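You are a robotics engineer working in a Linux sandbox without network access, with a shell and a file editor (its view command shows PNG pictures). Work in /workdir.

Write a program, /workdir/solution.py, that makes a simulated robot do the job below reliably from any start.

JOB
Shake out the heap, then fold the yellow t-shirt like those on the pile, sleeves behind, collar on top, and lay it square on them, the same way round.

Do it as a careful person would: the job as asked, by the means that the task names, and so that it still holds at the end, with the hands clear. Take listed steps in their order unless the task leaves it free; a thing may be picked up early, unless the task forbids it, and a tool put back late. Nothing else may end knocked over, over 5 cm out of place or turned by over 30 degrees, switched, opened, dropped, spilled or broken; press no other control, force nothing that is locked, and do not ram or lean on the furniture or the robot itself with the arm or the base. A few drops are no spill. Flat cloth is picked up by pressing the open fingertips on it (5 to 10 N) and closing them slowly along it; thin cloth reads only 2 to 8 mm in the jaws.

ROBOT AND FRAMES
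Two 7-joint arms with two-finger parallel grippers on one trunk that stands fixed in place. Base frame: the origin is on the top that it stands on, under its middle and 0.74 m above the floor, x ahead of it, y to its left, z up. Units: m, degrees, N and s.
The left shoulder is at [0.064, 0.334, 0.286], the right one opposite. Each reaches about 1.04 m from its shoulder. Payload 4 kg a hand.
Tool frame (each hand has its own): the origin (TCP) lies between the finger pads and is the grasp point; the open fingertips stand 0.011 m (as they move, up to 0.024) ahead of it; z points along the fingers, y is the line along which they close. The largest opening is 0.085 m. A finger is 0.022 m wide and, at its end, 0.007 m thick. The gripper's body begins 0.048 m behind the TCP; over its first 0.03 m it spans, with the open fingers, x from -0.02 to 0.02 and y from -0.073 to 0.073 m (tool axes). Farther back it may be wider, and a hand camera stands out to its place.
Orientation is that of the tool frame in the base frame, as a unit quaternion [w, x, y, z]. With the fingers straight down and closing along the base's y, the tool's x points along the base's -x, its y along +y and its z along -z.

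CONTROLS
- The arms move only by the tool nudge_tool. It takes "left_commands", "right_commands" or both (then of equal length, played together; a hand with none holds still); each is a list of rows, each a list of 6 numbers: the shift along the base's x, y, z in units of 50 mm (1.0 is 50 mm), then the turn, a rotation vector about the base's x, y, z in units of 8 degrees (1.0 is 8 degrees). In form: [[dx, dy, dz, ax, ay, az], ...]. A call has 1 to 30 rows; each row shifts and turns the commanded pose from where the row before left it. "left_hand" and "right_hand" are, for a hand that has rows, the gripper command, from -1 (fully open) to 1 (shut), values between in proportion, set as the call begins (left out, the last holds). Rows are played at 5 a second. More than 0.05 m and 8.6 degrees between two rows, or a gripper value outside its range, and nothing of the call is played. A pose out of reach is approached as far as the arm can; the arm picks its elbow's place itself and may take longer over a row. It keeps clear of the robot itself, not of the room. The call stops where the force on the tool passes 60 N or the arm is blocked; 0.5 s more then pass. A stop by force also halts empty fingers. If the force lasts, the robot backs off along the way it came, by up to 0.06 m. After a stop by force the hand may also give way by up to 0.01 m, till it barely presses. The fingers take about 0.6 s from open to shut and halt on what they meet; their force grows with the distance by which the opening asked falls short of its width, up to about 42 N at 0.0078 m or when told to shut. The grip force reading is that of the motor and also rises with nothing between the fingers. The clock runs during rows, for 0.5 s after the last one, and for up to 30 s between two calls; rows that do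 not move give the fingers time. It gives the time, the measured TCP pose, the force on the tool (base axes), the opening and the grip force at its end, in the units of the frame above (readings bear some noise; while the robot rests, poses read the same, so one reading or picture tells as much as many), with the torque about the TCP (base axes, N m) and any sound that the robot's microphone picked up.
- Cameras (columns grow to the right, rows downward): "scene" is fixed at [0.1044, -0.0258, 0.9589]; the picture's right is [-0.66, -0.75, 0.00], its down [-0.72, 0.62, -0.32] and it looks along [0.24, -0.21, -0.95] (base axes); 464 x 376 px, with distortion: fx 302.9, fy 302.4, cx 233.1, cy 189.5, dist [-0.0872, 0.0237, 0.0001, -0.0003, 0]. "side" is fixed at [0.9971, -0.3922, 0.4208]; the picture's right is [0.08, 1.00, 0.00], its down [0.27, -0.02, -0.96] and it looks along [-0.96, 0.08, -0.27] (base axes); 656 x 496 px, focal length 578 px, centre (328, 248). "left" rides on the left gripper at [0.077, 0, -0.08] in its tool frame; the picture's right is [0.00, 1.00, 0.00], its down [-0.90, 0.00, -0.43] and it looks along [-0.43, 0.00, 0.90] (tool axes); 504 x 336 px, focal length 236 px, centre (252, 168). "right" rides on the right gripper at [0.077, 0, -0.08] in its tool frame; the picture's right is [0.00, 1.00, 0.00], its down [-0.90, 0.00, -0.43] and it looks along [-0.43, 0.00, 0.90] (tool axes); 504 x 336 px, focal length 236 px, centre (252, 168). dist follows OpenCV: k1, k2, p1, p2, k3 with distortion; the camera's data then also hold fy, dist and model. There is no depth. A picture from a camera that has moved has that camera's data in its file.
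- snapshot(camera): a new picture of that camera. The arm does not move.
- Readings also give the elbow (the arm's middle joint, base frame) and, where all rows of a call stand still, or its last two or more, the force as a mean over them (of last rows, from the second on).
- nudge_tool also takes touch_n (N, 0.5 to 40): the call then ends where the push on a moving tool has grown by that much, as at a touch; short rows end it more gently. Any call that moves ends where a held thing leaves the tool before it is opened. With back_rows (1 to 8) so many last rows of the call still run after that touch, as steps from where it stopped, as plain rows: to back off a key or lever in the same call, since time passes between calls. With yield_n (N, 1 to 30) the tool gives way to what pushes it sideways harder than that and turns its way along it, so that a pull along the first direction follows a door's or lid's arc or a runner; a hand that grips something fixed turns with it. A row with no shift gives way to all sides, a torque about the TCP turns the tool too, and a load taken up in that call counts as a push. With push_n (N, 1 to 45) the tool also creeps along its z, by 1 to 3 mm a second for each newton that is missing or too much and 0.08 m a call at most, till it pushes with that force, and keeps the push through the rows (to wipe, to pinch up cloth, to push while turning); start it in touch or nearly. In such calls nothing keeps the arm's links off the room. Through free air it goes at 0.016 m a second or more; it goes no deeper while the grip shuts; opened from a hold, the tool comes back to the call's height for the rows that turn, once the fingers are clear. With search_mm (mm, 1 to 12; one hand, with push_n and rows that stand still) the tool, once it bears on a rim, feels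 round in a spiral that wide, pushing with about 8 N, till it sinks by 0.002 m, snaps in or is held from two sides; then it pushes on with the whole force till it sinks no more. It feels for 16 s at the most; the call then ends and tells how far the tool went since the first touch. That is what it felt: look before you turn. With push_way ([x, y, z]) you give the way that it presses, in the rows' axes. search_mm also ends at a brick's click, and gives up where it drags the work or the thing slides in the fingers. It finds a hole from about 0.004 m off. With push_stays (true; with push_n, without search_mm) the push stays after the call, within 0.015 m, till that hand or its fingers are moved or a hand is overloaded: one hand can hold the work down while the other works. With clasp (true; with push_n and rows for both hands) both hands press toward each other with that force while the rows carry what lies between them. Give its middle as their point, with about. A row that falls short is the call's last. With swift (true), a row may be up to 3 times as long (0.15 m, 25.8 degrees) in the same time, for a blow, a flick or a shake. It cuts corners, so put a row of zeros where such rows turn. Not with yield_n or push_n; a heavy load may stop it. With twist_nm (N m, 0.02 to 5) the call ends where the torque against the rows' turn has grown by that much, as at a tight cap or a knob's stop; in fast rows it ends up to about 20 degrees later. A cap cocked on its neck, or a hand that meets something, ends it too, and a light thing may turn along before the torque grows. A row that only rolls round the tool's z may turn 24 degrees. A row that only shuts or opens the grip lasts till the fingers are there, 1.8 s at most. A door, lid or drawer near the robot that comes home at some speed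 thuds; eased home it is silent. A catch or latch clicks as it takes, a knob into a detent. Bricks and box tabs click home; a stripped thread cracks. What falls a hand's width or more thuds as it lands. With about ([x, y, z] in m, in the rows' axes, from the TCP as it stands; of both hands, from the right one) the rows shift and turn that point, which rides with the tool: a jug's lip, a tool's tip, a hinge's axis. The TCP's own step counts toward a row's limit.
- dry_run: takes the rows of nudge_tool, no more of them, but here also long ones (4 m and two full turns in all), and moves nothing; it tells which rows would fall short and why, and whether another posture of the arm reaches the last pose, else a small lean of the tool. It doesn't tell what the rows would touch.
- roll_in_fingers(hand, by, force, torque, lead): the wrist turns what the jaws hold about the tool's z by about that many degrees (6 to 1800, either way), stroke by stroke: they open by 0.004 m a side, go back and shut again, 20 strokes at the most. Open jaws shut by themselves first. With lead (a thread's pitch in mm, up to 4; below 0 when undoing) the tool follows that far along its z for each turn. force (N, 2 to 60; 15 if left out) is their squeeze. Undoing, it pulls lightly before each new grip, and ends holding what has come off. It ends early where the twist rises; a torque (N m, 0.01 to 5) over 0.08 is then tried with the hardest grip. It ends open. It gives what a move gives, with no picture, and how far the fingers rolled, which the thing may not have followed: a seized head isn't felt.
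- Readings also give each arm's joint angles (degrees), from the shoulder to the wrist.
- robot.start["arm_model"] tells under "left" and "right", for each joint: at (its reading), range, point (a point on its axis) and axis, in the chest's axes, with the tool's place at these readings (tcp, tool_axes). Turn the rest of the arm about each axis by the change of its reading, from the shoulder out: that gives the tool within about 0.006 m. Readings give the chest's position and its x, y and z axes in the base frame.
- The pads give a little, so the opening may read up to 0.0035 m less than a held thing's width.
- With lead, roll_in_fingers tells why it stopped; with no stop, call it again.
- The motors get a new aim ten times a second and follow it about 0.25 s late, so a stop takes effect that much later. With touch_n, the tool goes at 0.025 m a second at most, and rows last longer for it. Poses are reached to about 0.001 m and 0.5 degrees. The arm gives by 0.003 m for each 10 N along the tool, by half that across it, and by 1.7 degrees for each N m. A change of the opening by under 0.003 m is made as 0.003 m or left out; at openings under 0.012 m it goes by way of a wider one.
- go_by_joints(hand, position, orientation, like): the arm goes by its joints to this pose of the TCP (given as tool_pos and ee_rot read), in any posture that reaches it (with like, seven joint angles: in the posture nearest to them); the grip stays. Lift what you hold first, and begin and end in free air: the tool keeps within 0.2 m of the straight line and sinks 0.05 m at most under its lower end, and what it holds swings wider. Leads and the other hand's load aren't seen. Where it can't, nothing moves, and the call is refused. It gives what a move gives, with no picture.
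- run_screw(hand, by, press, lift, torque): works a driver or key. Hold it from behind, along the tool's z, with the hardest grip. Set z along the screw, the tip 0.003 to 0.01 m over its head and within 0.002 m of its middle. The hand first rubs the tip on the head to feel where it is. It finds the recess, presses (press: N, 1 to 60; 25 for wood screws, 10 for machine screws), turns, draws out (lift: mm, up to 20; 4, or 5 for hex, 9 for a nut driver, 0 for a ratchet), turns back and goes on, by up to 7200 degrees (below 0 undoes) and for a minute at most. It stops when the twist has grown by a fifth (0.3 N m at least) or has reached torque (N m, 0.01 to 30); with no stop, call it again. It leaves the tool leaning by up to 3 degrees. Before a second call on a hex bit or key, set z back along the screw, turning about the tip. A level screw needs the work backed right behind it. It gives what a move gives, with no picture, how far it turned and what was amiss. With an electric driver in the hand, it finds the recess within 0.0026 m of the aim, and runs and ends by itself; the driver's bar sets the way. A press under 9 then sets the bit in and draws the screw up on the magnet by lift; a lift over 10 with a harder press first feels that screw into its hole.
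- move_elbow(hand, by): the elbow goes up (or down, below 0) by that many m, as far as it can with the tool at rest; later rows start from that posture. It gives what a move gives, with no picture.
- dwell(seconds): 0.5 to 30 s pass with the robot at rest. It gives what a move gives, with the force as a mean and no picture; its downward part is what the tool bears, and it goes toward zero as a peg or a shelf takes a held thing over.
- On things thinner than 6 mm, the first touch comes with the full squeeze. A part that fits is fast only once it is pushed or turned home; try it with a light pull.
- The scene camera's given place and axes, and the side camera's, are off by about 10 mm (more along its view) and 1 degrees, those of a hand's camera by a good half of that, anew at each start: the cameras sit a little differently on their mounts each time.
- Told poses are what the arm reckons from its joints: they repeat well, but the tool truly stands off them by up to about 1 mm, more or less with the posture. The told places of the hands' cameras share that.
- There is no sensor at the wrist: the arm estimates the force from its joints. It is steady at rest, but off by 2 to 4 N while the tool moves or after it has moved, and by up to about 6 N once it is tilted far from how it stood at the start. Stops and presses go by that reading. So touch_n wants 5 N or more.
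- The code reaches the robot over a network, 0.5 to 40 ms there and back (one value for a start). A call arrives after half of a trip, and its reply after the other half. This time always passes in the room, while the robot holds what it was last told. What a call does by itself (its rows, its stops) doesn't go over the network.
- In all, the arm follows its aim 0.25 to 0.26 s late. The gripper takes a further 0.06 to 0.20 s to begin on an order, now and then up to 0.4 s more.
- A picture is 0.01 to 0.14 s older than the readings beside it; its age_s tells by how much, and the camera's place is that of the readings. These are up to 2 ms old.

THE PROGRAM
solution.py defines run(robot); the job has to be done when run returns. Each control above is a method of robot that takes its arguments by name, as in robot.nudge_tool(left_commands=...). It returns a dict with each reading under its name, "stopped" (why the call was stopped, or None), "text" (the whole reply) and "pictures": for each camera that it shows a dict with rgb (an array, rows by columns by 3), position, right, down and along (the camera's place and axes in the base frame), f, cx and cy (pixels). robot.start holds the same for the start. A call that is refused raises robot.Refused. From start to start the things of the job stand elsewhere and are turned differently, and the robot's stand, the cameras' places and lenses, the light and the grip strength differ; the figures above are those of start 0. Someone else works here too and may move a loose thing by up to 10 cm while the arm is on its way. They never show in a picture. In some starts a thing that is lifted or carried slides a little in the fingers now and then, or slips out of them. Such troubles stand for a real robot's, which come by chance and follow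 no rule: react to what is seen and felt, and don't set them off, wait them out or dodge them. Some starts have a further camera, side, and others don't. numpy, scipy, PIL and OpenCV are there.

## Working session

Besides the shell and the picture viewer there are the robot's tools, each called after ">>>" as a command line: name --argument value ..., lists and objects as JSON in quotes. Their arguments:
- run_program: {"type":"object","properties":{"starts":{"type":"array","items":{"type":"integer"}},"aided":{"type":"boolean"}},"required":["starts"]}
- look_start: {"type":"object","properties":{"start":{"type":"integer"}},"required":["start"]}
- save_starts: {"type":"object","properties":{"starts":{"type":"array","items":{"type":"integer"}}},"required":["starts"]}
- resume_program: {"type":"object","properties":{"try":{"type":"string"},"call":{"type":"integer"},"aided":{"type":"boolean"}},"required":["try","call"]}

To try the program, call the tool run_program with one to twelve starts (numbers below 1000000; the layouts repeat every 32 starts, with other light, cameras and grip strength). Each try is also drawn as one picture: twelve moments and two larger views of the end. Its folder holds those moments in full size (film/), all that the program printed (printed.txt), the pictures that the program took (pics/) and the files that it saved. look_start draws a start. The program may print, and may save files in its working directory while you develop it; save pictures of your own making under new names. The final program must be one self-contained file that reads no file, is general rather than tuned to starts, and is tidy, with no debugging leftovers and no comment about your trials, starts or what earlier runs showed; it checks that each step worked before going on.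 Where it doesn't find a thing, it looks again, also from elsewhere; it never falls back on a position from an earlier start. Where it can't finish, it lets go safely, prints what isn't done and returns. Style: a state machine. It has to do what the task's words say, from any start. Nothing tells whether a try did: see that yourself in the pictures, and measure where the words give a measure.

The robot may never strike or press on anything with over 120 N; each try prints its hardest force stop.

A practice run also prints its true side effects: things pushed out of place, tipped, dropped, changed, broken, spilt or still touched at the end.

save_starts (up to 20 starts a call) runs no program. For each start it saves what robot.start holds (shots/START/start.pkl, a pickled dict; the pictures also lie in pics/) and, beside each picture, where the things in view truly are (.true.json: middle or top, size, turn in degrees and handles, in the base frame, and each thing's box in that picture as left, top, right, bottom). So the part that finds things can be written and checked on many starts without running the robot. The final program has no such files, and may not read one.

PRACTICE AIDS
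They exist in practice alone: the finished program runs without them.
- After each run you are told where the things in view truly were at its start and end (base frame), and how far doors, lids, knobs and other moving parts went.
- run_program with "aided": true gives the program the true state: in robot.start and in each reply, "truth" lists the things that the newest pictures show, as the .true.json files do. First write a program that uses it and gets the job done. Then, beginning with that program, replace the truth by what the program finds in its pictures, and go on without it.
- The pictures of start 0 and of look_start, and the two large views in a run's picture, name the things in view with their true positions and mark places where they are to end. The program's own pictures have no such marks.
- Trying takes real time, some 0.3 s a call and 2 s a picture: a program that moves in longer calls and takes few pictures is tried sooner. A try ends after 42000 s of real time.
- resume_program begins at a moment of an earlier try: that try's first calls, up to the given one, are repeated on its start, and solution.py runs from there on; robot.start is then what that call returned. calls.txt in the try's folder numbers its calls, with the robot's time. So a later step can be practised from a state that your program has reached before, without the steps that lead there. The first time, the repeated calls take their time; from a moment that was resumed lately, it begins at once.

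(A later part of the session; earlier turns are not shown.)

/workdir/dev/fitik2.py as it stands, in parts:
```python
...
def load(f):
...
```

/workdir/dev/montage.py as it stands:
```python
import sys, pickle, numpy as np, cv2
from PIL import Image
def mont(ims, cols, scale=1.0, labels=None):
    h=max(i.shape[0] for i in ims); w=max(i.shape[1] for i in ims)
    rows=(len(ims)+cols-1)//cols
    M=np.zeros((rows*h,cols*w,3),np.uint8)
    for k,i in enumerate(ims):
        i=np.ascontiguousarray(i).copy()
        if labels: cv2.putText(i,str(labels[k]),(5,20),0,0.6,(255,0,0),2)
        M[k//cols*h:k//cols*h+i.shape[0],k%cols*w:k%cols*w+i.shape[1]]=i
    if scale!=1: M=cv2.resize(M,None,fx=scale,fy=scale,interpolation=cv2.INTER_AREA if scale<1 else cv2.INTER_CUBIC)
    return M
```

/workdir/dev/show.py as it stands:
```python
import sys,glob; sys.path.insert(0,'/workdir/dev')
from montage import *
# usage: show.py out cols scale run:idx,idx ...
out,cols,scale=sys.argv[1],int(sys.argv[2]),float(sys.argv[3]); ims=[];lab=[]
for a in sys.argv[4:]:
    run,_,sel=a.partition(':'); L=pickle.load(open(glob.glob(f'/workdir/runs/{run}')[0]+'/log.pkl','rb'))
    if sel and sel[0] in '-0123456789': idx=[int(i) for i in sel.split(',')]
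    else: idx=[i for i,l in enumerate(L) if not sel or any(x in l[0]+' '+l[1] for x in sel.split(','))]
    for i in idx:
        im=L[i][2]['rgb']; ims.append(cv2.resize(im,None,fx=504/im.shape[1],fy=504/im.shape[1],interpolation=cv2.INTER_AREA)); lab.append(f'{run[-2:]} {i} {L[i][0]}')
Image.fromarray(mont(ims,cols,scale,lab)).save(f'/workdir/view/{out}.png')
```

View /workdir/view/a.png

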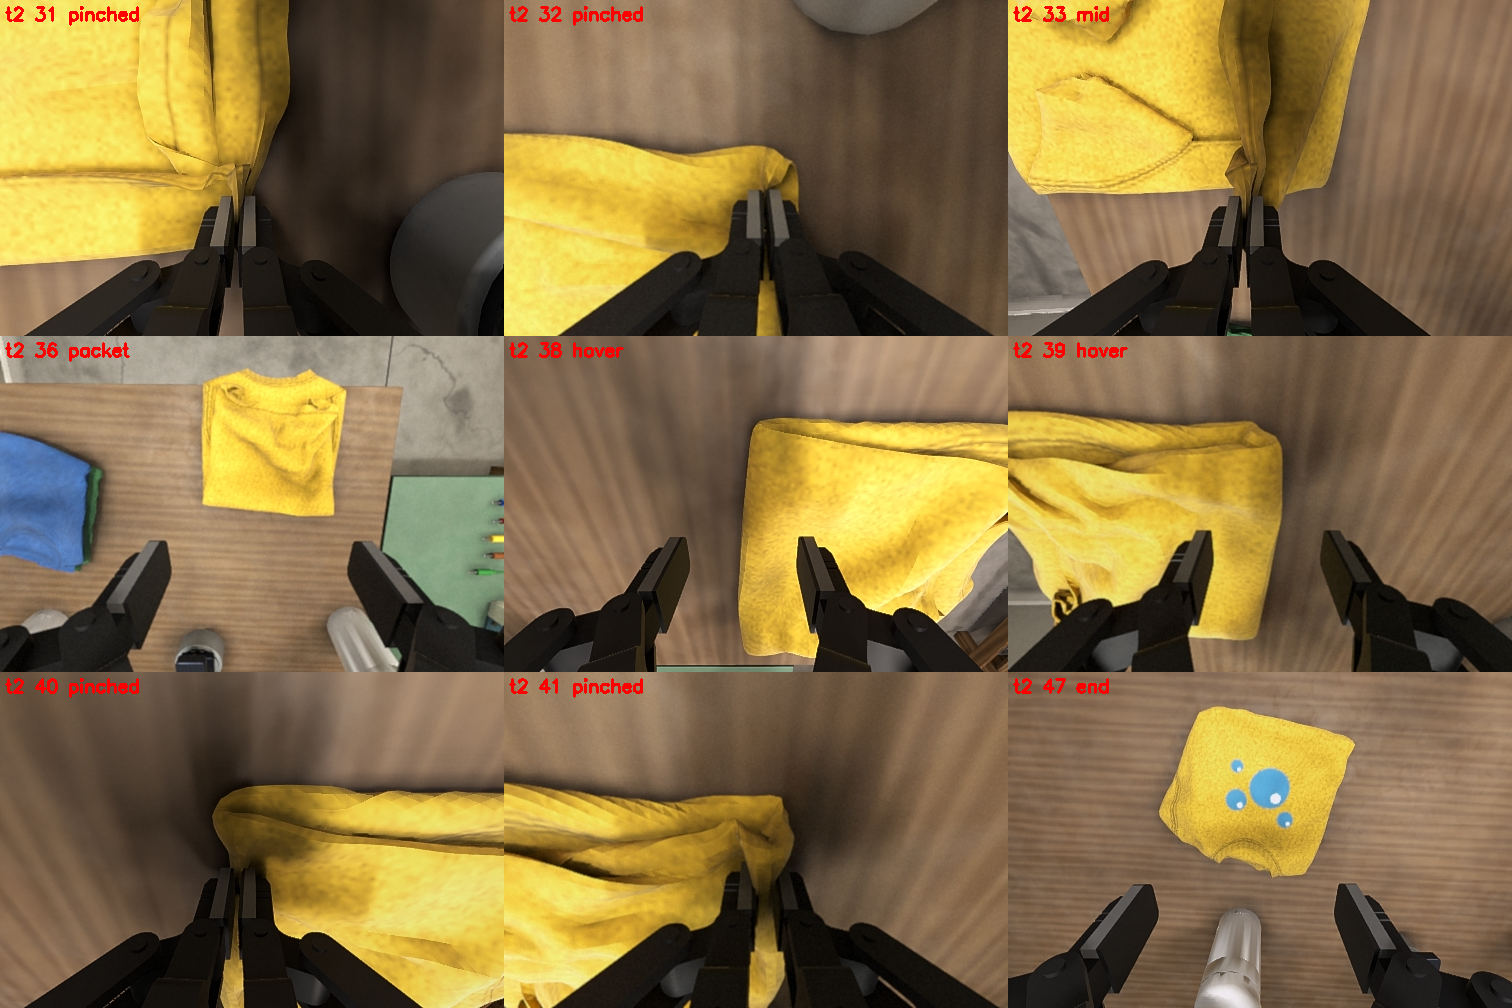

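```bash
cd /workdir; cat dev/exp4.py; python3 - <<'E'
import pickle
for r in ('006_start0','006_start2','006_start3','006_start9'):
    L=pickle.load(open(f'/workdir/runs/{r}/log.pkl','rb'))
    print(r,[(i,l[0],l[1][0:2]) for i,l in enumerate(L)])
E
cat runs/006_start2/log.txt | cut -c1-200
```

```text
def unit(deg): return np.array([np.cos(np.radians(deg)),np.sin(np.radians(deg))])
def head(v): return np.degrees(np.arctan2(v[1],v[0]))
class Frame:
    def __init__(s,o,phi): s.o=np.array(o,float); s.phi=phi; s.ev=unit(phi); s.eu=unit(phi-90)
    def xy(s,u,v): return s.o+u*s.eu+v*s.ev
    def uv(s,p): d=np.array(p)[...,:2]-s.o; return np.stack([d@s.eu,d@s.ev],-1)
    def P(s,u,v,z,yaw,tu=0,tv=0): return P(*s.xy(u,v),z,s.phi+yaw,*(tu*s.eu+tv*s.ev))
UP=lambda z:P(0,0,z)
def pinch(b,poses,w=0.04,via={},lift=0.06):
    k={h[0]+'g':G(w) for h in poses}
    b.move(**{h:via.get(h,[])+[p+UP(0.034+lift),p+UP(0.034)] for h,p in poses.items()},**k,tag='approach')
    hs='both' if len(poses)==2 else list(poses)[0]
    b.grip(hs,G(w),3,push_n=7)
    b.grip(hs,1,2,push_n=7)
def corners(b,tag):
    b.snap('scene',tag); return np.array(b.truth['own_corners'])
def store(b,n):
    if hasattr(b.robot,'store'): b.robot.store(n)
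def s_side(b):
    l,r=b.pose('left'),b.pose('right')
    b.move(left=[l+P(-0.31,-0.02,-0.03),l+P(-0.06,-0.02,-0.35)],right=[r+P(-0.31,0.02,-0.03,0,-30),r+P(-0.06,0.02,-0.40,0,-30)],step=0.07)
    b.grip('right',G(0.04),2)
    c=corners(b,'xlay'); d=c[np.argmax(c[:2,1]),:2]
    pinch(b,{'right':P(d[0]+0.013,d[1]-0.013,0,0)},via={'right':[b.pose('right')+UP(0.08)]})
F=Frame((0.38,-0.37),105)
def s_drape(b):
    def both(ur,zr,ul,zl,t,tl=None): return F.P(ur,0.01,zr,-180,t,-5),F.P(ul,0.375,zl,-180,t if tl is None else tl,0)
    r,l=both(0.22,0.36,0.26,0.45,25)
    b.move(right=[b.pose('right')+P(0.05,-0.1,0.25),r,r,r],left=[b.pose('left')+P(0.0,-0.03,0.3),l,l,l])
    b.snap('side','sidehang'); b.snap('scene','sidehang')
    W=[both(0.15,0.29,0.15,0.39,10),both(0.0,0.2,-0.04,0.3,0),both(-0.09,0.10,-0.12,0.21,-15),both(-0.135,0.05,-0.15,0.145,-25)]
    b.move(right=[w[0] for w in W],left=[w[1] for w in W],step=0.05)
    b.snap('side','draped'); b.snap('scene','draped')
    W=[both(-0.11,0.06,-0.09,0.15,-25),both(-0.08,0.055,-0.02,0.115,-30),both(-0.055,0.035,0.03,0.04,-35)]
    b.move(right=[w[0] for w in W],left=[w[1] for w in W],step=0.035,turn=8)
    b.snap('side','flap'); 
    release(b,F.eu*0.02)
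def release(b,d,w=0.03,up=0.1):
    b.grip('both',G(w),2)
    b.move(**{h:[b.pose(h)+P(*d,0.02),b.pose(h)+P(*d,up)] for h in SIDES},tag='clear')
def look(b,tag):
    b.move(left=view_pose([0.42,-0.08,0.55],[0.36,-0.2,0],-75),right=P(0.45,-0.55,0.25,-60))
    b.snap('left',tag); b.snap('side',tag)
    return corners(b,tag)
def s_far(b):
    c=look(b,'flap1'); U=F.uv(c); say('uv',U.round(3).tolist())
    h=U[np.argmax(U[:2,0])]; t=U[2+np.argmax(U[2:,0])]
    h=h+[-0.012,0.012]; t=t+[-0.015,-0.005]
    pinch(b,{'right':F.P(*h,0,-180),'left':F.P(*t,0,-180)},via={'right':[F.P(*h,0.2,-180)],'left':[F.P(*t,0.25,-180)]})
    R,L=[],[]
    for a in (30,60,90,120,150,180):
        cs,sn=np.cos(np.radians(a)),np.sin(np.radians(a))
        R.append(F.P(h[0]-0.047*(1-cs),h[1],0.028+0.03*sn+0.007*a/180,-180,35*a/180))
        L.append(F.P(t[0]-0.143*(1-cs),t[1],0.028+0.1*sn+0.012*a/180,-180,35*a/180))
    b.move(right=R,left=L,step=0.048,turn=8)
    b.snap('side','flap2'); 
    release(b,-F.eu*0.02)
def s_half(b):
    c=look(b,'strip'); U=F.uv(c); say('uv',U.round(3).tolist())
    n=F.uv(b.truth['neck']); say('neck',n); v=n[1]-0.018; u=n[0]; v0=U[:2,1].mean()
    pr=lambda v,z,tv=0:F.P(u-0.082,v,z,-90,0,tv); pl=lambda v,z,tv=0:F.P(u+0.082,v,z,-90,-20,tv)
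    pinch(b,{'right':pr(v,0),'left':pl(v,0)},via={'right':[pr(v-0.2,0.15)],'left':[pl(v,0.25)]})
    tow=0.12; v0+=tow
    W=[(v+0.03,0.07,0),(v+tow,0.08,0),(v+tow-0.05,0.15,0),(v0+0.27,0.19,0),(v0+0.17,0.17,5),(v0+0.07,0.12,10),(v0+0.015,0.045,15)]
    b.move(right=[pr(*w) for w in W],left=[pl(*w) for w in W],step=0.048,turn=8)
    b.snap('side','half')
    release(b,-F.ev*0.02)
def s_carry(b):
    look(b,'packet'); p=F.uv(pts_of(shirt_map(b.log[-3][2],0.012)))
    lo,hi=np.percentile(p,0.5,axis=0),np.percentile(p,99.5,axis=0); say('packet',lo,hi)
    u=(lo[0]+hi[0])/2; v=hi[1]-0.014; length=hi[1]-lo[1]
    pl=lambda f,u,v,z,tv=0:f.P(u-0.078,v,z,-90,0,tv); pr=lambda f,u,v,z,tv=0:f.P(u+0.078,v,z,-90,-20,tv)
    pinch(b,{'right':pr(F,u,v,0),'left':pl(F,u,v,0)},w=0.05,via={'right':[pr(F,u+0.05,v-0.1,0.2)],'left':[pl(F,u,v,0.3)]})
    pile=[t for t in b.log[-1][3] if 'blue t' in t['name']]
    pc,pa=(pile[0]['centre'][:2],pile[0]['yaw']-90) if pile else ((0.35,0.3),-10)
    T=Frame(pc,pa); W=[(F,u,v-0.03,0.12),(F,u,v-0.12,0.25),(F,u,v-0.14,0.33)]
    m=F.xy(u,v-0.14); e=T.xy(0,-0.1)
    for a in (0.25,0.5,0.75,1): W.append((Frame(m+(e-m)*a+[0.1*np.sin(np.pi*a),0],F.phi+(pa-F.phi)*a),0,0,0.33,-25*a))
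    b.move(right=[pr(*w) for w in W],left=[pl(*w) for w in W],step=0.048,turn=8)
    b.snap('side','carried'); b.snap('scene','carried')
    W=[(T,0,-0.1,0.29,-25),(T,0,-0.04,0.24,-25),(T,0,0.04,0.16,-25),(T,0,0.09,0.11,-25),(T,0,0.115,0.08,-30)]
    b.move(right=[pr(*w) for w in W],left=[pl(*w) for w in W],step=0.03,turn=8)
    b.snap('scene','placed')
    release(b,T.ev*0.025,0.04)
    b.move(left=view_pose([pc[0]+0.08,pc[1],0.45],[pc[0]-0.04,pc[1],0],0),right=P(0.5,-0.2,0.25,-60))
    b.snap('left','end'); b.snap('scene','end'); b.snap('side','end')
STAGES=[s_side,s_drape,s_far,s_half,s_carry]
def run(robot):
    import os
    b=Bot(robot); a,z=map(int,os.environ.get('ST','0,5').split(','))
    for k in range(a,z): STAGES[k](b); store(b,'st%d'%(k+1))
006_start0 [(0, 'heap', 'ri'), (1, 'hang0', 'si'), (2, 'hang', 'ri'), (3, 'tail', 'ri'), (4, 'tail', 'ri'), (5, 'hang1', 'si'), (6, 'hang', 'ri'), (7, 'tail', 'ri'), (8, 'tail', 'ri'), (9, 'hang2', 'si'), (10, 'hang', 'ri'), (11, 'tail', 'ri'), (12, 'stretch', 'si'), (13, 'stretch', 'si'), (14, 'stretch', 'si'), (15, 'stretch', 'si'), (16, 'stretch', 'si'), (17, 'stretch', 'sc'), (18, 'laid', 'si'), (19, 'laid', 'sc'), (20, 'laid', 'le'), (21, 'laid', 'ri')]
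006_start2 [(0, 'heap', 'ri'), (1, 'hang0', 'si'), (2, 'hang', 'ri'), (3, 'tail', 'ri'), (4, 'tail', 'ri'), (5, 'hang1', 'si'), (6, 'hang', 'ri'), (7, 'tail', 'ri'), (8, 'tail', 'ri'), (9, 'hang2', 'si'), (10, 'hang', 'ri'), (11, 'tail', 'ri'), (12, 'stretch', 'si'), (13, 'stretch', 'si'), (14, 'stretch', 'si'), (15, 'stretch', 'si'), (16, 'stretch', 'sc'), (17, 'laid', 'si'), (18, 'laid', 'sc'), (19, 'laid', 'le'), (20, 'laid', 'ri')]
006_start3 [(0, 'heap', 'ri'), (1, 'hang0', 'si'), (2, 'hang', 'ri'), (3, 'tail', 'ri'), (4, 'tail', 'ri'), (5, 'hang1', 'si'), (6, 'hang', 'ri'), (7, 'tail', 'ri'), (8, 'tail', 'ri'), (9, 'hang2', 'si'), (10, 'hang', 'ri'), (11, 'tail', 'ri'), (12, 'stretch', 'si'), (13, 'stretch', 'si'), (14, 'stretch', 'si'), (15, 'stretch', 'si'), (16, 'stretch', 'si'), (17, 'stretch', 'si'), (18, 'stretch', 'si'), (19, 'stretch', 'sc'), (20, 'laid', 'si'), (21, 'laid', 'sc'), (22, 'laid', 'le'), (23, 'laid', 'ri')]
006_start9 [(0, 'heap', 'ri'), (1, 'hang0', 'si'), (2, 'hang', 'ri'), (3, 'tail', 'ri'), (4, 'tail', 'ri'), (5, 'hang1', 'si'), (6, 'hang', 'ri'), (7, 'tail', 'ri'), (8, 'tail', 'ri'), (9, 'hang2', 'si'), (10, 'hang', 'ri'), (11, 'tail', 'ri'), (12, 'stretch', 'si'), (13, 'stretch', 'si'), (14, 'stretch', 'si'), (15, 'stretch', 'sc'), (16, 'laid', 'si'), (17, 'laid', 'sc'), (18, 'laid', 'le'), (19, 'laid', 'ri')]
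1 move t 3.1 real 12 stop None
      l [0.419, 0.0, 0.3] [-70.0, -0.0, 0.0] 0.0853 [0.9, 1.6, -1.2] [54, 26, 19, 76, -8, 80, 35]
      r [0.5, -0.518, 0.343] [-6.0, 18.0, 37.0] 0.0853 [1.8, 0.3, -3.8] [-81, 56, -90, 74, 20, 83, -1]
2 snap right heap
      truth [[0.337, -0.232, 0.002], [0.307, -0.188, 0.002], [0.315, -0.054, 0.001], [0.388, -0.178, 0.005]] [0.331, -0.13, 0.058] 0.16 0.119
3 move t 4.8 real 45 stop None
      l [0.326, -0.155, 0.074] [-70.0, 0.0, 0.0] 0.0853 [0.1, 2.6, -0.2] [69, 47, 13, 82, -12, 53, 18]
      r [0.5, -0.518, 0.342] [-6.0, 18.0, 37.0] 0.0853 [1.6, 0.9, -3.8] [-81, 56, -90, 74, 20, 83, -1]
4 move t 6.0 real 106 stop None
      l [0.326, -0.155, 0.075] [-70.0, 0.0, 0.0] 0.0424 [-0.3, 2.3, -1.0] [69, 46, 13, 82, -12, 53, 18]
      r [0.5, -0.518, 0.342] [-6.0, 18.0, 37.0] 0.0853 [1.6, 0.9, -3.8] [-81, 56, -90, 74, 20, 83, -1]
5 move t 11.6 real 365 stop None
      l [0.47, -0.28, 0.5] [-60.0, 21.0, -28.0] 0.0067 [0.8, 2.6, -2.3] [60, 43, 19, 16, -15, 86, 6]
      r [0.5, -0.518, 0.342] [-6.0, 18.0, 37.0] 0.0853 [1.5, 1.0, -3.6] [-81, 56, -90, 74, 20, 83, -1]
6 snap side hang0
      truth [[0.531, -0.355, 0.141], [0.501, -0.316, 0.165], [0.444, -0.269, 0.349], [0.548, -0.294, 0.263]] [0.474, -0.257, 0.434] 0.1 0.526
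7 snap right hang
      truth [[0.531, -0.354, 0.141], [0.5, -0.316, 0.165], [0.444, -0.269, 0.349], [0.548, -0.294, 0.263]] [0.474, -0.257, 0.434] 0.11 0.526
8 move t 14.6 real 492 stop None
      l [0.255, 0.009, 0.14] [-60.0, 11.0, -14.0] 0.0067 [2.9, 2.2, -0.5] [73, 14, 15, 132, -7, 17, 8]
      r [0.5, -0.518, 0.342] [-6.0, 18.0, 37.0] 0.0853 [1.5, 1.1, -3.7] [-81, 56, -90, 74, 20, 83, -1]
9 snap right tail
      truth [[0.441, -0.243, 0.014], [0.394, -0.181, 0.003], [0.24, 0.017, 0.001], [0.4, -0.101, 0.007]] [0.24, 0.058, 0.064] 0.24 0.165
tip [ 0.43451282 -0.23502564] [-0.73353135  0.67965562]
10 move t 15.7 real 534 stop None
      l [0.242, 0.024, 0.049] [-60.0, -0.0, 0.0] 0.0067 [1.7, 1.0, -0.7] [68, 32, 12, 123, -14, 26, 15]
      r [0.5, -0.518, 0.342] [-6.0, 18.0, 37.0] 0.0853 [1.3, 0.9, -3.7] [-81, 56, -90, 74, 20, 83, -1]
11 move t 17.1 real 578 stop None
      l [0.242, 0.023, 0.051] [-60.0, -0.0, 0.0] 0.0504 [1.9, 1.8, 0.3] [68, 32, 12, 123, -14, 27, 15]
      r [0.5, -0.518, 0.342] [-6.0, 18.0, 37.0] 0.0853 [1.3, 1.0, -3.7] [-81, 56, -90, 74, 20, 83, -1]
12 move t 18.0 real 606 stop None
      l [0.242, 0.025, 0.18] [-60.0, -0.0, -0.0] 0.0504 [0.4, 0.7, -0.2] [70, 16, 13, 114, -5, 50, 6]
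      r [0.5, -0.518, 0.342] [-6.0, 18.0, 37.0] 0.0853 [1.3, 0.9, -3.6] [-81, 56, -90, 74, 20, 83, -1]
13 snap right tail
      truth [[0.441, -0.242, 0.014], [0.393, -0.179, 0.003], [0.242, 0.017, 0.001], [0.402, -0.097, 0.008]] [0.244, 0.085, 0.002] 0.29 0.073
tip [ 0.43525   -0.2340625] [-0.72240504  0.69147014]
14 move t 20.5 real 634 stop None
      l [0.422, -0.222, 0.033] [-60.0, -0.0, 0.0] 0.0504 [1.4, 0.2, -0.8] [61, 63, 11, 52, -11, 66, 9]
      r [0.5, -0.518, 0.342] [-6.0, 18.0, 37.0] 0.0853 [1.0, 1.1, -3.7] [-81, 56, -90, 74, 19, 83, -1]
15 grip t 21.6 real 669 stop None
      l [0.423, -0.222, 0.024] [-60.0, -0.0, 0.0] 0.0504 [0.3, 2.7, 0.7] [60, 64, 11, 52, -11, 65, 9]
      r [0.5, -0.518, 0.342] [-6.0, 18.0, 37.0] 0.0853 [1.0, 1.1, -3.6] [-81, 56, -90, 74, 19, 83, -1]
16 grip t 24.9 real 838 stop None
      l [0.422, -0.225, 0.026] [-61.0, -0.0, -0.0] 0.0048 [-1.1, 0.1, 7.3] [60, 64, 10, 52, -11, 65, 9]
      r [0.5, -0.518, 0.342] [-6.0, 18.0, 37.0] 0.0853 [1.0, 1.2, -3.6] [-81, 56, -90, 74, 19, 83, -1]
17 move t 27.7 real 1005 stop None
      l [0.471, -0.277, 0.665] [-59.0, 36.0, -47.0] 0.0048 [2.0, 2.2, -2.6] [62, 28, 13, 31, -5, 62, 5]
      r [0.5, -0.518, 0.342] [-6.0, 18.0, 37.0] 0.0853 [0.9, 1.1, -3.5] [-81, 56, -90, 74, 19, 83, -1]
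18 snap side hang1
      truth [[0.49, -0.297, 0.685], [0.551, -0.332, 0.368], [0.5, -0.274, 0.128], [0.525, -0.277, 0.324]] [0.52, -0.217, 0.199] 0.08 0.685
19 snap right hang
      truth [[0.49, -0.297, 0.685], [0.552, -0.332, 0.369], [0.501, -0.274, 0.128], [0.526, -0.277, 0.324]] [0.52, -0.217, 0.199] 0.09 0.685
20 move t 30.4 real 1148 stop None
      l [0.253, 0.007, 0.31] [-60.0, 18.0, -24.0] 0.0048 [3.6, 0.5, -3.7] [74, -10, 10, 122, 12, 38, -12]
      r [0.5, -0.518, 0.342] [-6.0, 18.0, 37.0] 0.0853 [0.9, 1.1, -3.5] [-81, 56, -90, 74, 19, 83, -1]
21 snap right tail
      truth [[0.276, -0.018, 0.313], [0.343, -0.012, 0.053], [0.404, -0.163, 0.005], [0.307, -0.032, 0.045]] [0.4, -0.044, 0.002] 0.18 0.313
tip [ 0.40717241 -0.15248276] [-0.75227498  0.65884927]
22 move t 31.7 real 1232 stop None
      l [0.243, 0.025, 0.05] [-60.0, 0.0, -0.0] 0.0048 [0.4, 0.8, 0.5] [64, 32, 7, 123, -9, 26, 10]
      r [0.5, -0.518, 0.342] [-6.0, 18.0, 37.0] 0.0853 [0.6, 1.2, -3.2] [-81, 56, -90, 74, 19, 83, -1]
23 move t 33.1 real 1313 stop None
      l [0.242, 0.024, 0.05] [-60.0, -0.0, 0.0] 0.05 [0.8, 1.1, 0.0] [64, 32, 7, 123, -9, 26, 10]
      r [0.5, -0.518, 0.342] [-6.0, 18.0, 37.0] 0.0853 [0.6, 1.3, -3.3] [-81, 56, -90, 74, 19, 83, -1]
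24 move t 34.1 real 1346 stop None
      l [0.242, 0.024, 0.181] [-60.0, -0.0, -0.0] 0.0504 [0.0, 1.0, -1.3] [70, 16, 13, 114, -5, 50, 6]
      r [0.5, -0.518, 0.342] [-6.0, 18.0, 37.0] 0.0853 [0.4, 1.2, -3.2] [-81, 56, -90, 74, 19, 83, -1]
25 snap right tail
      truth [[0.258, -0.001, 0.049], [0.319, 0.0, 0.051], [0.404, -0.161, 0.005], [0.287, -0.026, 0.037]] [0.4, -0.044, 0.002] 0.24 0.083
tip [ 0.40813333 -0.14953333] [-0.78164843  0.62371927]
26 move t 36.6 real 1420 stop None
      l [0.394, -0.138, 0.035] [-60.0, 0.0, 0.0] 0.0504 [0.9, 2.4, 0.3] [60, 52, 11, 77, -11, 52, 13]
      r [0.5, -0.519, 0.342] [-6.0, 18.0, 37.0] 0.0853 [0.8, 1.0, -3.2] [-81, 56, -90, 74, 19, 83, -1]
27 grip t 37.7 real 1455 stop None
      l [0.394, -0.139, 0.026] [-60.0, 0.0, 0.0] 0.0504 [0.0, 3.2, -1.2] [60, 53, 11, 78, -11, 51, 14]
      r [0.5, -0.519, 0.342] [-6.0, 18.0, 37.0] 0.0853 [0.8, 1.0, -3.2] [-81, 56, -90, 74, 19, 83, -1]
28 grip t 39.4 real 1536 stop None
      l [0.394, -0.139, 0.025] [-60.0, 0.0, 0.0] 0.0023 [0.3, 3.4, 7.5] [60, 53, 11, 78, -11, 50, 14]
      r [0.5, -0.519, 0.342] [-6.0, 18.0, 37.0] 0.0853 [0.7, 0.9, -3.2] [-81, 56, -90, 74, 19, 83, -1]
29 move t 43.0 real 1710 stop None
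      l [0.47, -0.279, 0.664] [-60.0, 36.0, -48.0] 0.0023 [0.1, 1.9, -2.0] [62, 28, 14, 31, -6, 62, 6]
      r [0.5, -0.519, 0.342] [-6.0, 18.0, 37.0] 0.0853 [0.6, 0.9, -3.2] [-81, 56, -90, 74, 19, 83, -1]
30 snap side hang2
      truth [[0.439, -0.286, 0.105], [0.405, -0.243, 0.282], [0.491, -0.302, 0.673], [0.485, -0.36, 0.146]] [0.566, -0.314, 0.396] 0.09 0.678
31 snap right hang
      truth [[0.437, -0.286, 0.106], [0.403, -0.243, 0.283], [0.49, -0.301, 0.673], [0.485, -0.357, 0.145]] [0.566, -0.312, 0.396] 0.09 0.678
32 move t 45.5 real 1800 stop None
      l [0.254, 0.009, 0.311] [-60.0, 18.0, -24.0] 0.0023 [0.7, 2.3, -0.1] [76, -10, 11, 123, 12, 38, -13]
      r [0.5, -0.519, 0.342] [-6.0, 18.0, 37.0] 0.0853 [0.7, 1.0, -3.1] [-81, 56, -90, 74, 19, 83, -1]
33 snap right tail
      truth [[0.38, -0.167, 0.01], [0.284, -0.02, 0.004], [0.275, -0.015, 0.303], [0.335, -0.225, 0.004]] [0.312, -0.006, 0.048] 0.18 0.314
tip [ 0.33832432 -0.22535135] [-0.46377771  0.8859516 ]
34 move t 48.3 real 1908 stop None
      l [0.254, 0.008, 0.31] [-60.0, 18.0, -24.0] 0.0023 [1.1, 2.4, -1.5] [76, -10, 11, 122, 12, 38, -12]
      r [0.33, -0.21, 0.034] [30.0, 0.0, 0.0] 0.0504 [0.5, 0.8, -0.3] [-10, 41, -47, 133, 63, 32, -58]
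35 grip t 49.5 real 1958 stop None
      l [0.254, 0.008, 0.31] [-60.0, 18.0, -24.0] 0.0023 [1.2, 2.3, -1.6] [76, -10, 11, 122, 12, 38, -12]
      r [0.33, -0.209, 0.027] [30.0, 0.0, 0.0] 0.0504 [-0.2, 0.5, 1.4] [-8, 42, -45, 133, 65, 31, -60]
36 grip t 52.4 real 2139 stop None
      l [0.254, 0.008, 0.31] [-60.0, 18.0, -24.0] 0.0023 [1.2, 2.4, -1.6] [76, -10, 11, 122, 12, 38, -12]
      r [0.33, -0.208, 0.028] [30.0, -0.0, 0.0] 0.0048 [-0.5, 1.6, 7.3] [-9, 42, -46, 133, 65, 31, -59]
37 move t 54.9 real 2252 stop None
      l [0.55, 0.08, 0.449] [-20.0, 30.0, -0.0] 0.0023 [0.0, -0.6, -2.1] [57, 15, 30, 72, 8, 69, -11]
      r [0.55, -0.381, 0.448] [20.0, 30.0, -0.0] 0.0048 [0.8, 1.3, -2.5] [-71, 22, -91, 83, 32, 68, 1]
38 snap side stretch
      truth [[0.554, -0.311, 0.071], [0.577, 0.008, 0.091], [0.581, 0.075, 0.444], [0.556, -0.384, 0.43]] [0.589, -0.168, 0.344] 0.17 0.454
39 move t 55.7 real 2288 stop None
      l [0.55, 0.103, 0.45] [-20.0, 30.0, -0.0] 0.0027 [-0.8, -3.4, -1.3] [56, 13, 30, 74, 8, 68, -9]
      r [0.55, -0.38, 0.448] [20.0, 30.0, 0.0] 0.0048 [1.4, 2.9, -3.1] [-71, 23, -91, 83, 32, 68, 1]
40 snap side stretch
      truth [[0.561, -0.296, 0.08], [0.565, 0.022, 0.1], [0.581, 0.099, 0.444], [0.555, -0.383, 0.43]] [0.581, -0.156, 0.357] 0.17 0.454
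41 move t 56.4 real 2330 stop None
      l [0.549, 0.125, 0.45] [-21.0, 30.0, -1.0] 0.0027 [0.3, -4.8, -2.4] [54, 11, 30, 77, 7, 66, -7]
      r [0.55, -0.377, 0.448] [20.0, 30.0, 0.0] 0.0048 [1.1, 5.7, -2.6] [-71, 23, -91, 83, 32, 68, 1]
42 snap side stretch
      truth [[0.557, -0.282, 0.089], [0.535, 0.031, 0.106], [0.58, 0.121, 0.444], [0.555, -0.38, 0.431]] [0.593, -0.144, 0.377] 0.19 0.454
43 move t 57.1 real 2371 stop None
      l [0.55, 0.147, 0.45] [-21.0, 30.0, -1.0] 0.0032 [-1.5, -9.8, -1.3] [52, 9, 30, 79, 6, 65, -4]
      r [0.55, -0.373, 0.449] [20.0, 30.0, 1.0] 0.0048 [2.0, 11.2, -1.5] [-70, 23, -91, 83, 32, 68, 1]
44 snap side stretch
      truth [[0.562, -0.268, 0.097], [0.555, 0.042, 0.114], [0.58, 0.143, 0.443], [0.556, -0.376, 0.431]] [0.602, -0.133, 0.397] 0.2 0.454
45 snap scene stretch
      truth [[0.562, -0.267, 0.097], [0.554, 0.043, 0.114], [0.58, 0.143, 0.443], [0.556, -0.376, 0.431]] [0.603, -0.133, 0.399] 0.2 0.454
46 move t 60.7 real 2536 stop None
      l [0.581, 0.146, 0.092] [-21.0, 30.0, -1.0] 0.0032 [0.0, -9.9, -1.4] [39, 36, 18, 114, 16, 4, -22]
      r [0.581, -0.372, 0.088] [20.0, 30.0, 1.0] 0.0048 [-0.5, 9.6, -2.0] [-43, 47, -53, 119, 102, 29, -64]
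47 snap side laid
      truth [[0.354, -0.273, 0.002], [0.375, 0.049, 0.007], [0.612, 0.142, 0.086], [0.586, -0.375, 0.07]] [0.636, -0.133, 0.044] 0.59 0.097
48 snap scene laid
      truth [[0.354, -0.273, 0.002], [0.375, 0.049, 0.007], [0.612, 0.142, 0.086], [0.586, -0.375, 0.07]] [0.635, -0.132, 0.043] 0.58 0.097
49 snap left laid
      truth [[0.354, -0.273, 0.002], [0.375, 0.049, 0.007], [0.612, 0.142, 0.086], [0.586, -0.375, 0.07]] [0.634, -0.132, 0.041] 0.58 0.097
50 snap right laid
      truth [[0.354, -0.273, 0.002], [0.375, 0.049, 0.007], [0.612, 0.142, 0.086], [0.586, -0.375, 0.07]] [0.634, -0.132, 0.038] 0.58 0.097
```

```bash
cd /workdir; python3 dev/show.py a 4 0.8 006_start0:1,5,9,16 006_start2:1,5,9,15 006_start3:1,5,9,18 006_start9:1,5,9,14; python3 dev/show.py b 4 0.8 006_start0:2,6,10,19 006_start2:2,6,10,18 006_start3:2,6,10,21 006_start9:2,6,10,17; for s in 0 2 3 9; do grep -A1 -E "snap side (hang|laid)" runs/006_start$s/log.txt | cut -c1-170; done
```

```text
6 snap side hang0
      truth [[0.481, -0.362, 0.297], [0.492, -0.303, 0.358], [0.53, -0.373, 0.339], [0.449, -0.351, 0.193]] [0.521, -0.232, 0.256] 0.12 0.541
--
18 snap side hang1
      truth [[0.41, -0.286, 0.308], [0.46, -0.28, 0.137], [0.479, -0.25, 0.15], [0.486, -0.302, 0.663]] [0.529, -0.324, 0.398] 0.11 0.674
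--
30 snap side hang2
      truth [[0.594, -0.344, 0.402], [0.491, -0.312, 0.654], [0.489, -0.297, 0.642], [0.494, -0.196, 0.138]] [0.495, -0.341, 0.358] 0.11 0.675
--
49 snap side laid
      truth [[0.498, -0.031, 0.067], [0.605, 0.149, 0.071], [0.595, 0.169, 0.063], [0.595, -0.376, 0.063]] [0.521, -0.11, 0.024] 0.26 0.091
6 snap side hang0
      truth [[0.531, -0.355, 0.141], [0.501, -0.316, 0.165], [0.444, -0.269, 0.349], [0.548, -0.294, 0.263]] [0.474, -0.257, 0.434] 0.1 0.526
--
18 snap side hang1
      truth [[0.49, -0.297, 0.685], [0.551, -0.332, 0.368], [0.5, -0.274, 0.128], [0.525, -0.277, 0.324]] [0.52, -0.217, 0.199] 0.08 0.685
--
30 snap side hang2
      truth [[0.439, -0.286, 0.105], [0.405, -0.243, 0.282], [0.491, -0.302, 0.673], [0.485, -0.36, 0.146]] [0.566, -0.314, 0.396] 0.09 0.678
--
47 snap side laid
      truth [[0.354, -0.273, 0.002], [0.375, 0.049, 0.007], [0.612, 0.142, 0.086], [0.586, -0.375, 0.07]] [0.636, -0.133, 0.044] 0.59 0.097
6 snap side hang0
      truth [[0.499, -0.318, 0.235], [0.513, -0.356, 0.302], [0.528, -0.354, 0.395], [0.431, -0.329, 0.242]] [0.486, -0.325, 0.492] 0.1 0.537
--
18 snap side hang1
      truth [[0.485, -0.299, 0.659], [0.523, -0.29, 0.388], [0.375, -0.252, 0.121], [0.511, -0.198, 0.31]] [0.445, -0.277, 0.19] 0.12 0.673
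--
30 snap side hang2
      truth [[0.435, -0.262, 0.109], [0.445, -0.21, 0.275], [0.482, -0.307, 0.651], [0.453, -0.325, 0.169]] [0.543, -0.3, 0.425] 0.1 0.67
--
53 snap side laid
      truth [[0.563, 0.226, -0.065], [0.441, 0.257, 0.043], [0.598, 0.222, 0.062], [0.584, 0.209, -0.001]] [0.439, 0.283, 0.067] 0.2 0.098
6 snap side hang0
      truth [[0.535, -0.305, 0.318], [0.506, -0.357, 0.388], [0.447, -0.293, 0.281], [0.553, -0.292, 0.247]] [0.415, -0.333, 0.285] 0.11 0.514
--
18 snap side hang1
      truth [[0.545, -0.25, 0.252], [0.445, -0.325, 0.128], [0.487, -0.34, 0.256], [0.511, -0.336, 0.587]] [0.449, -0.354, 0.536] 0.09 0.675
--
30 snap side hang2
      truth [[0.52, -0.29, 0.352], [0.478, -0.299, 0.668], [0.468, -0.281, 0.678], [0.418, -0.272, 0.177]] [0.4, -0.254, 0.402] 0.09 0.678
--
45 snap side laid
      truth [[0.539, -0.067, 0.001], [0.603, 0.116, 0.083], [0.589, 0.12, 0.102], [0.608, -0.37, 0.072]] [0.564, -0.117, 0.001] 0.21 0.102
```

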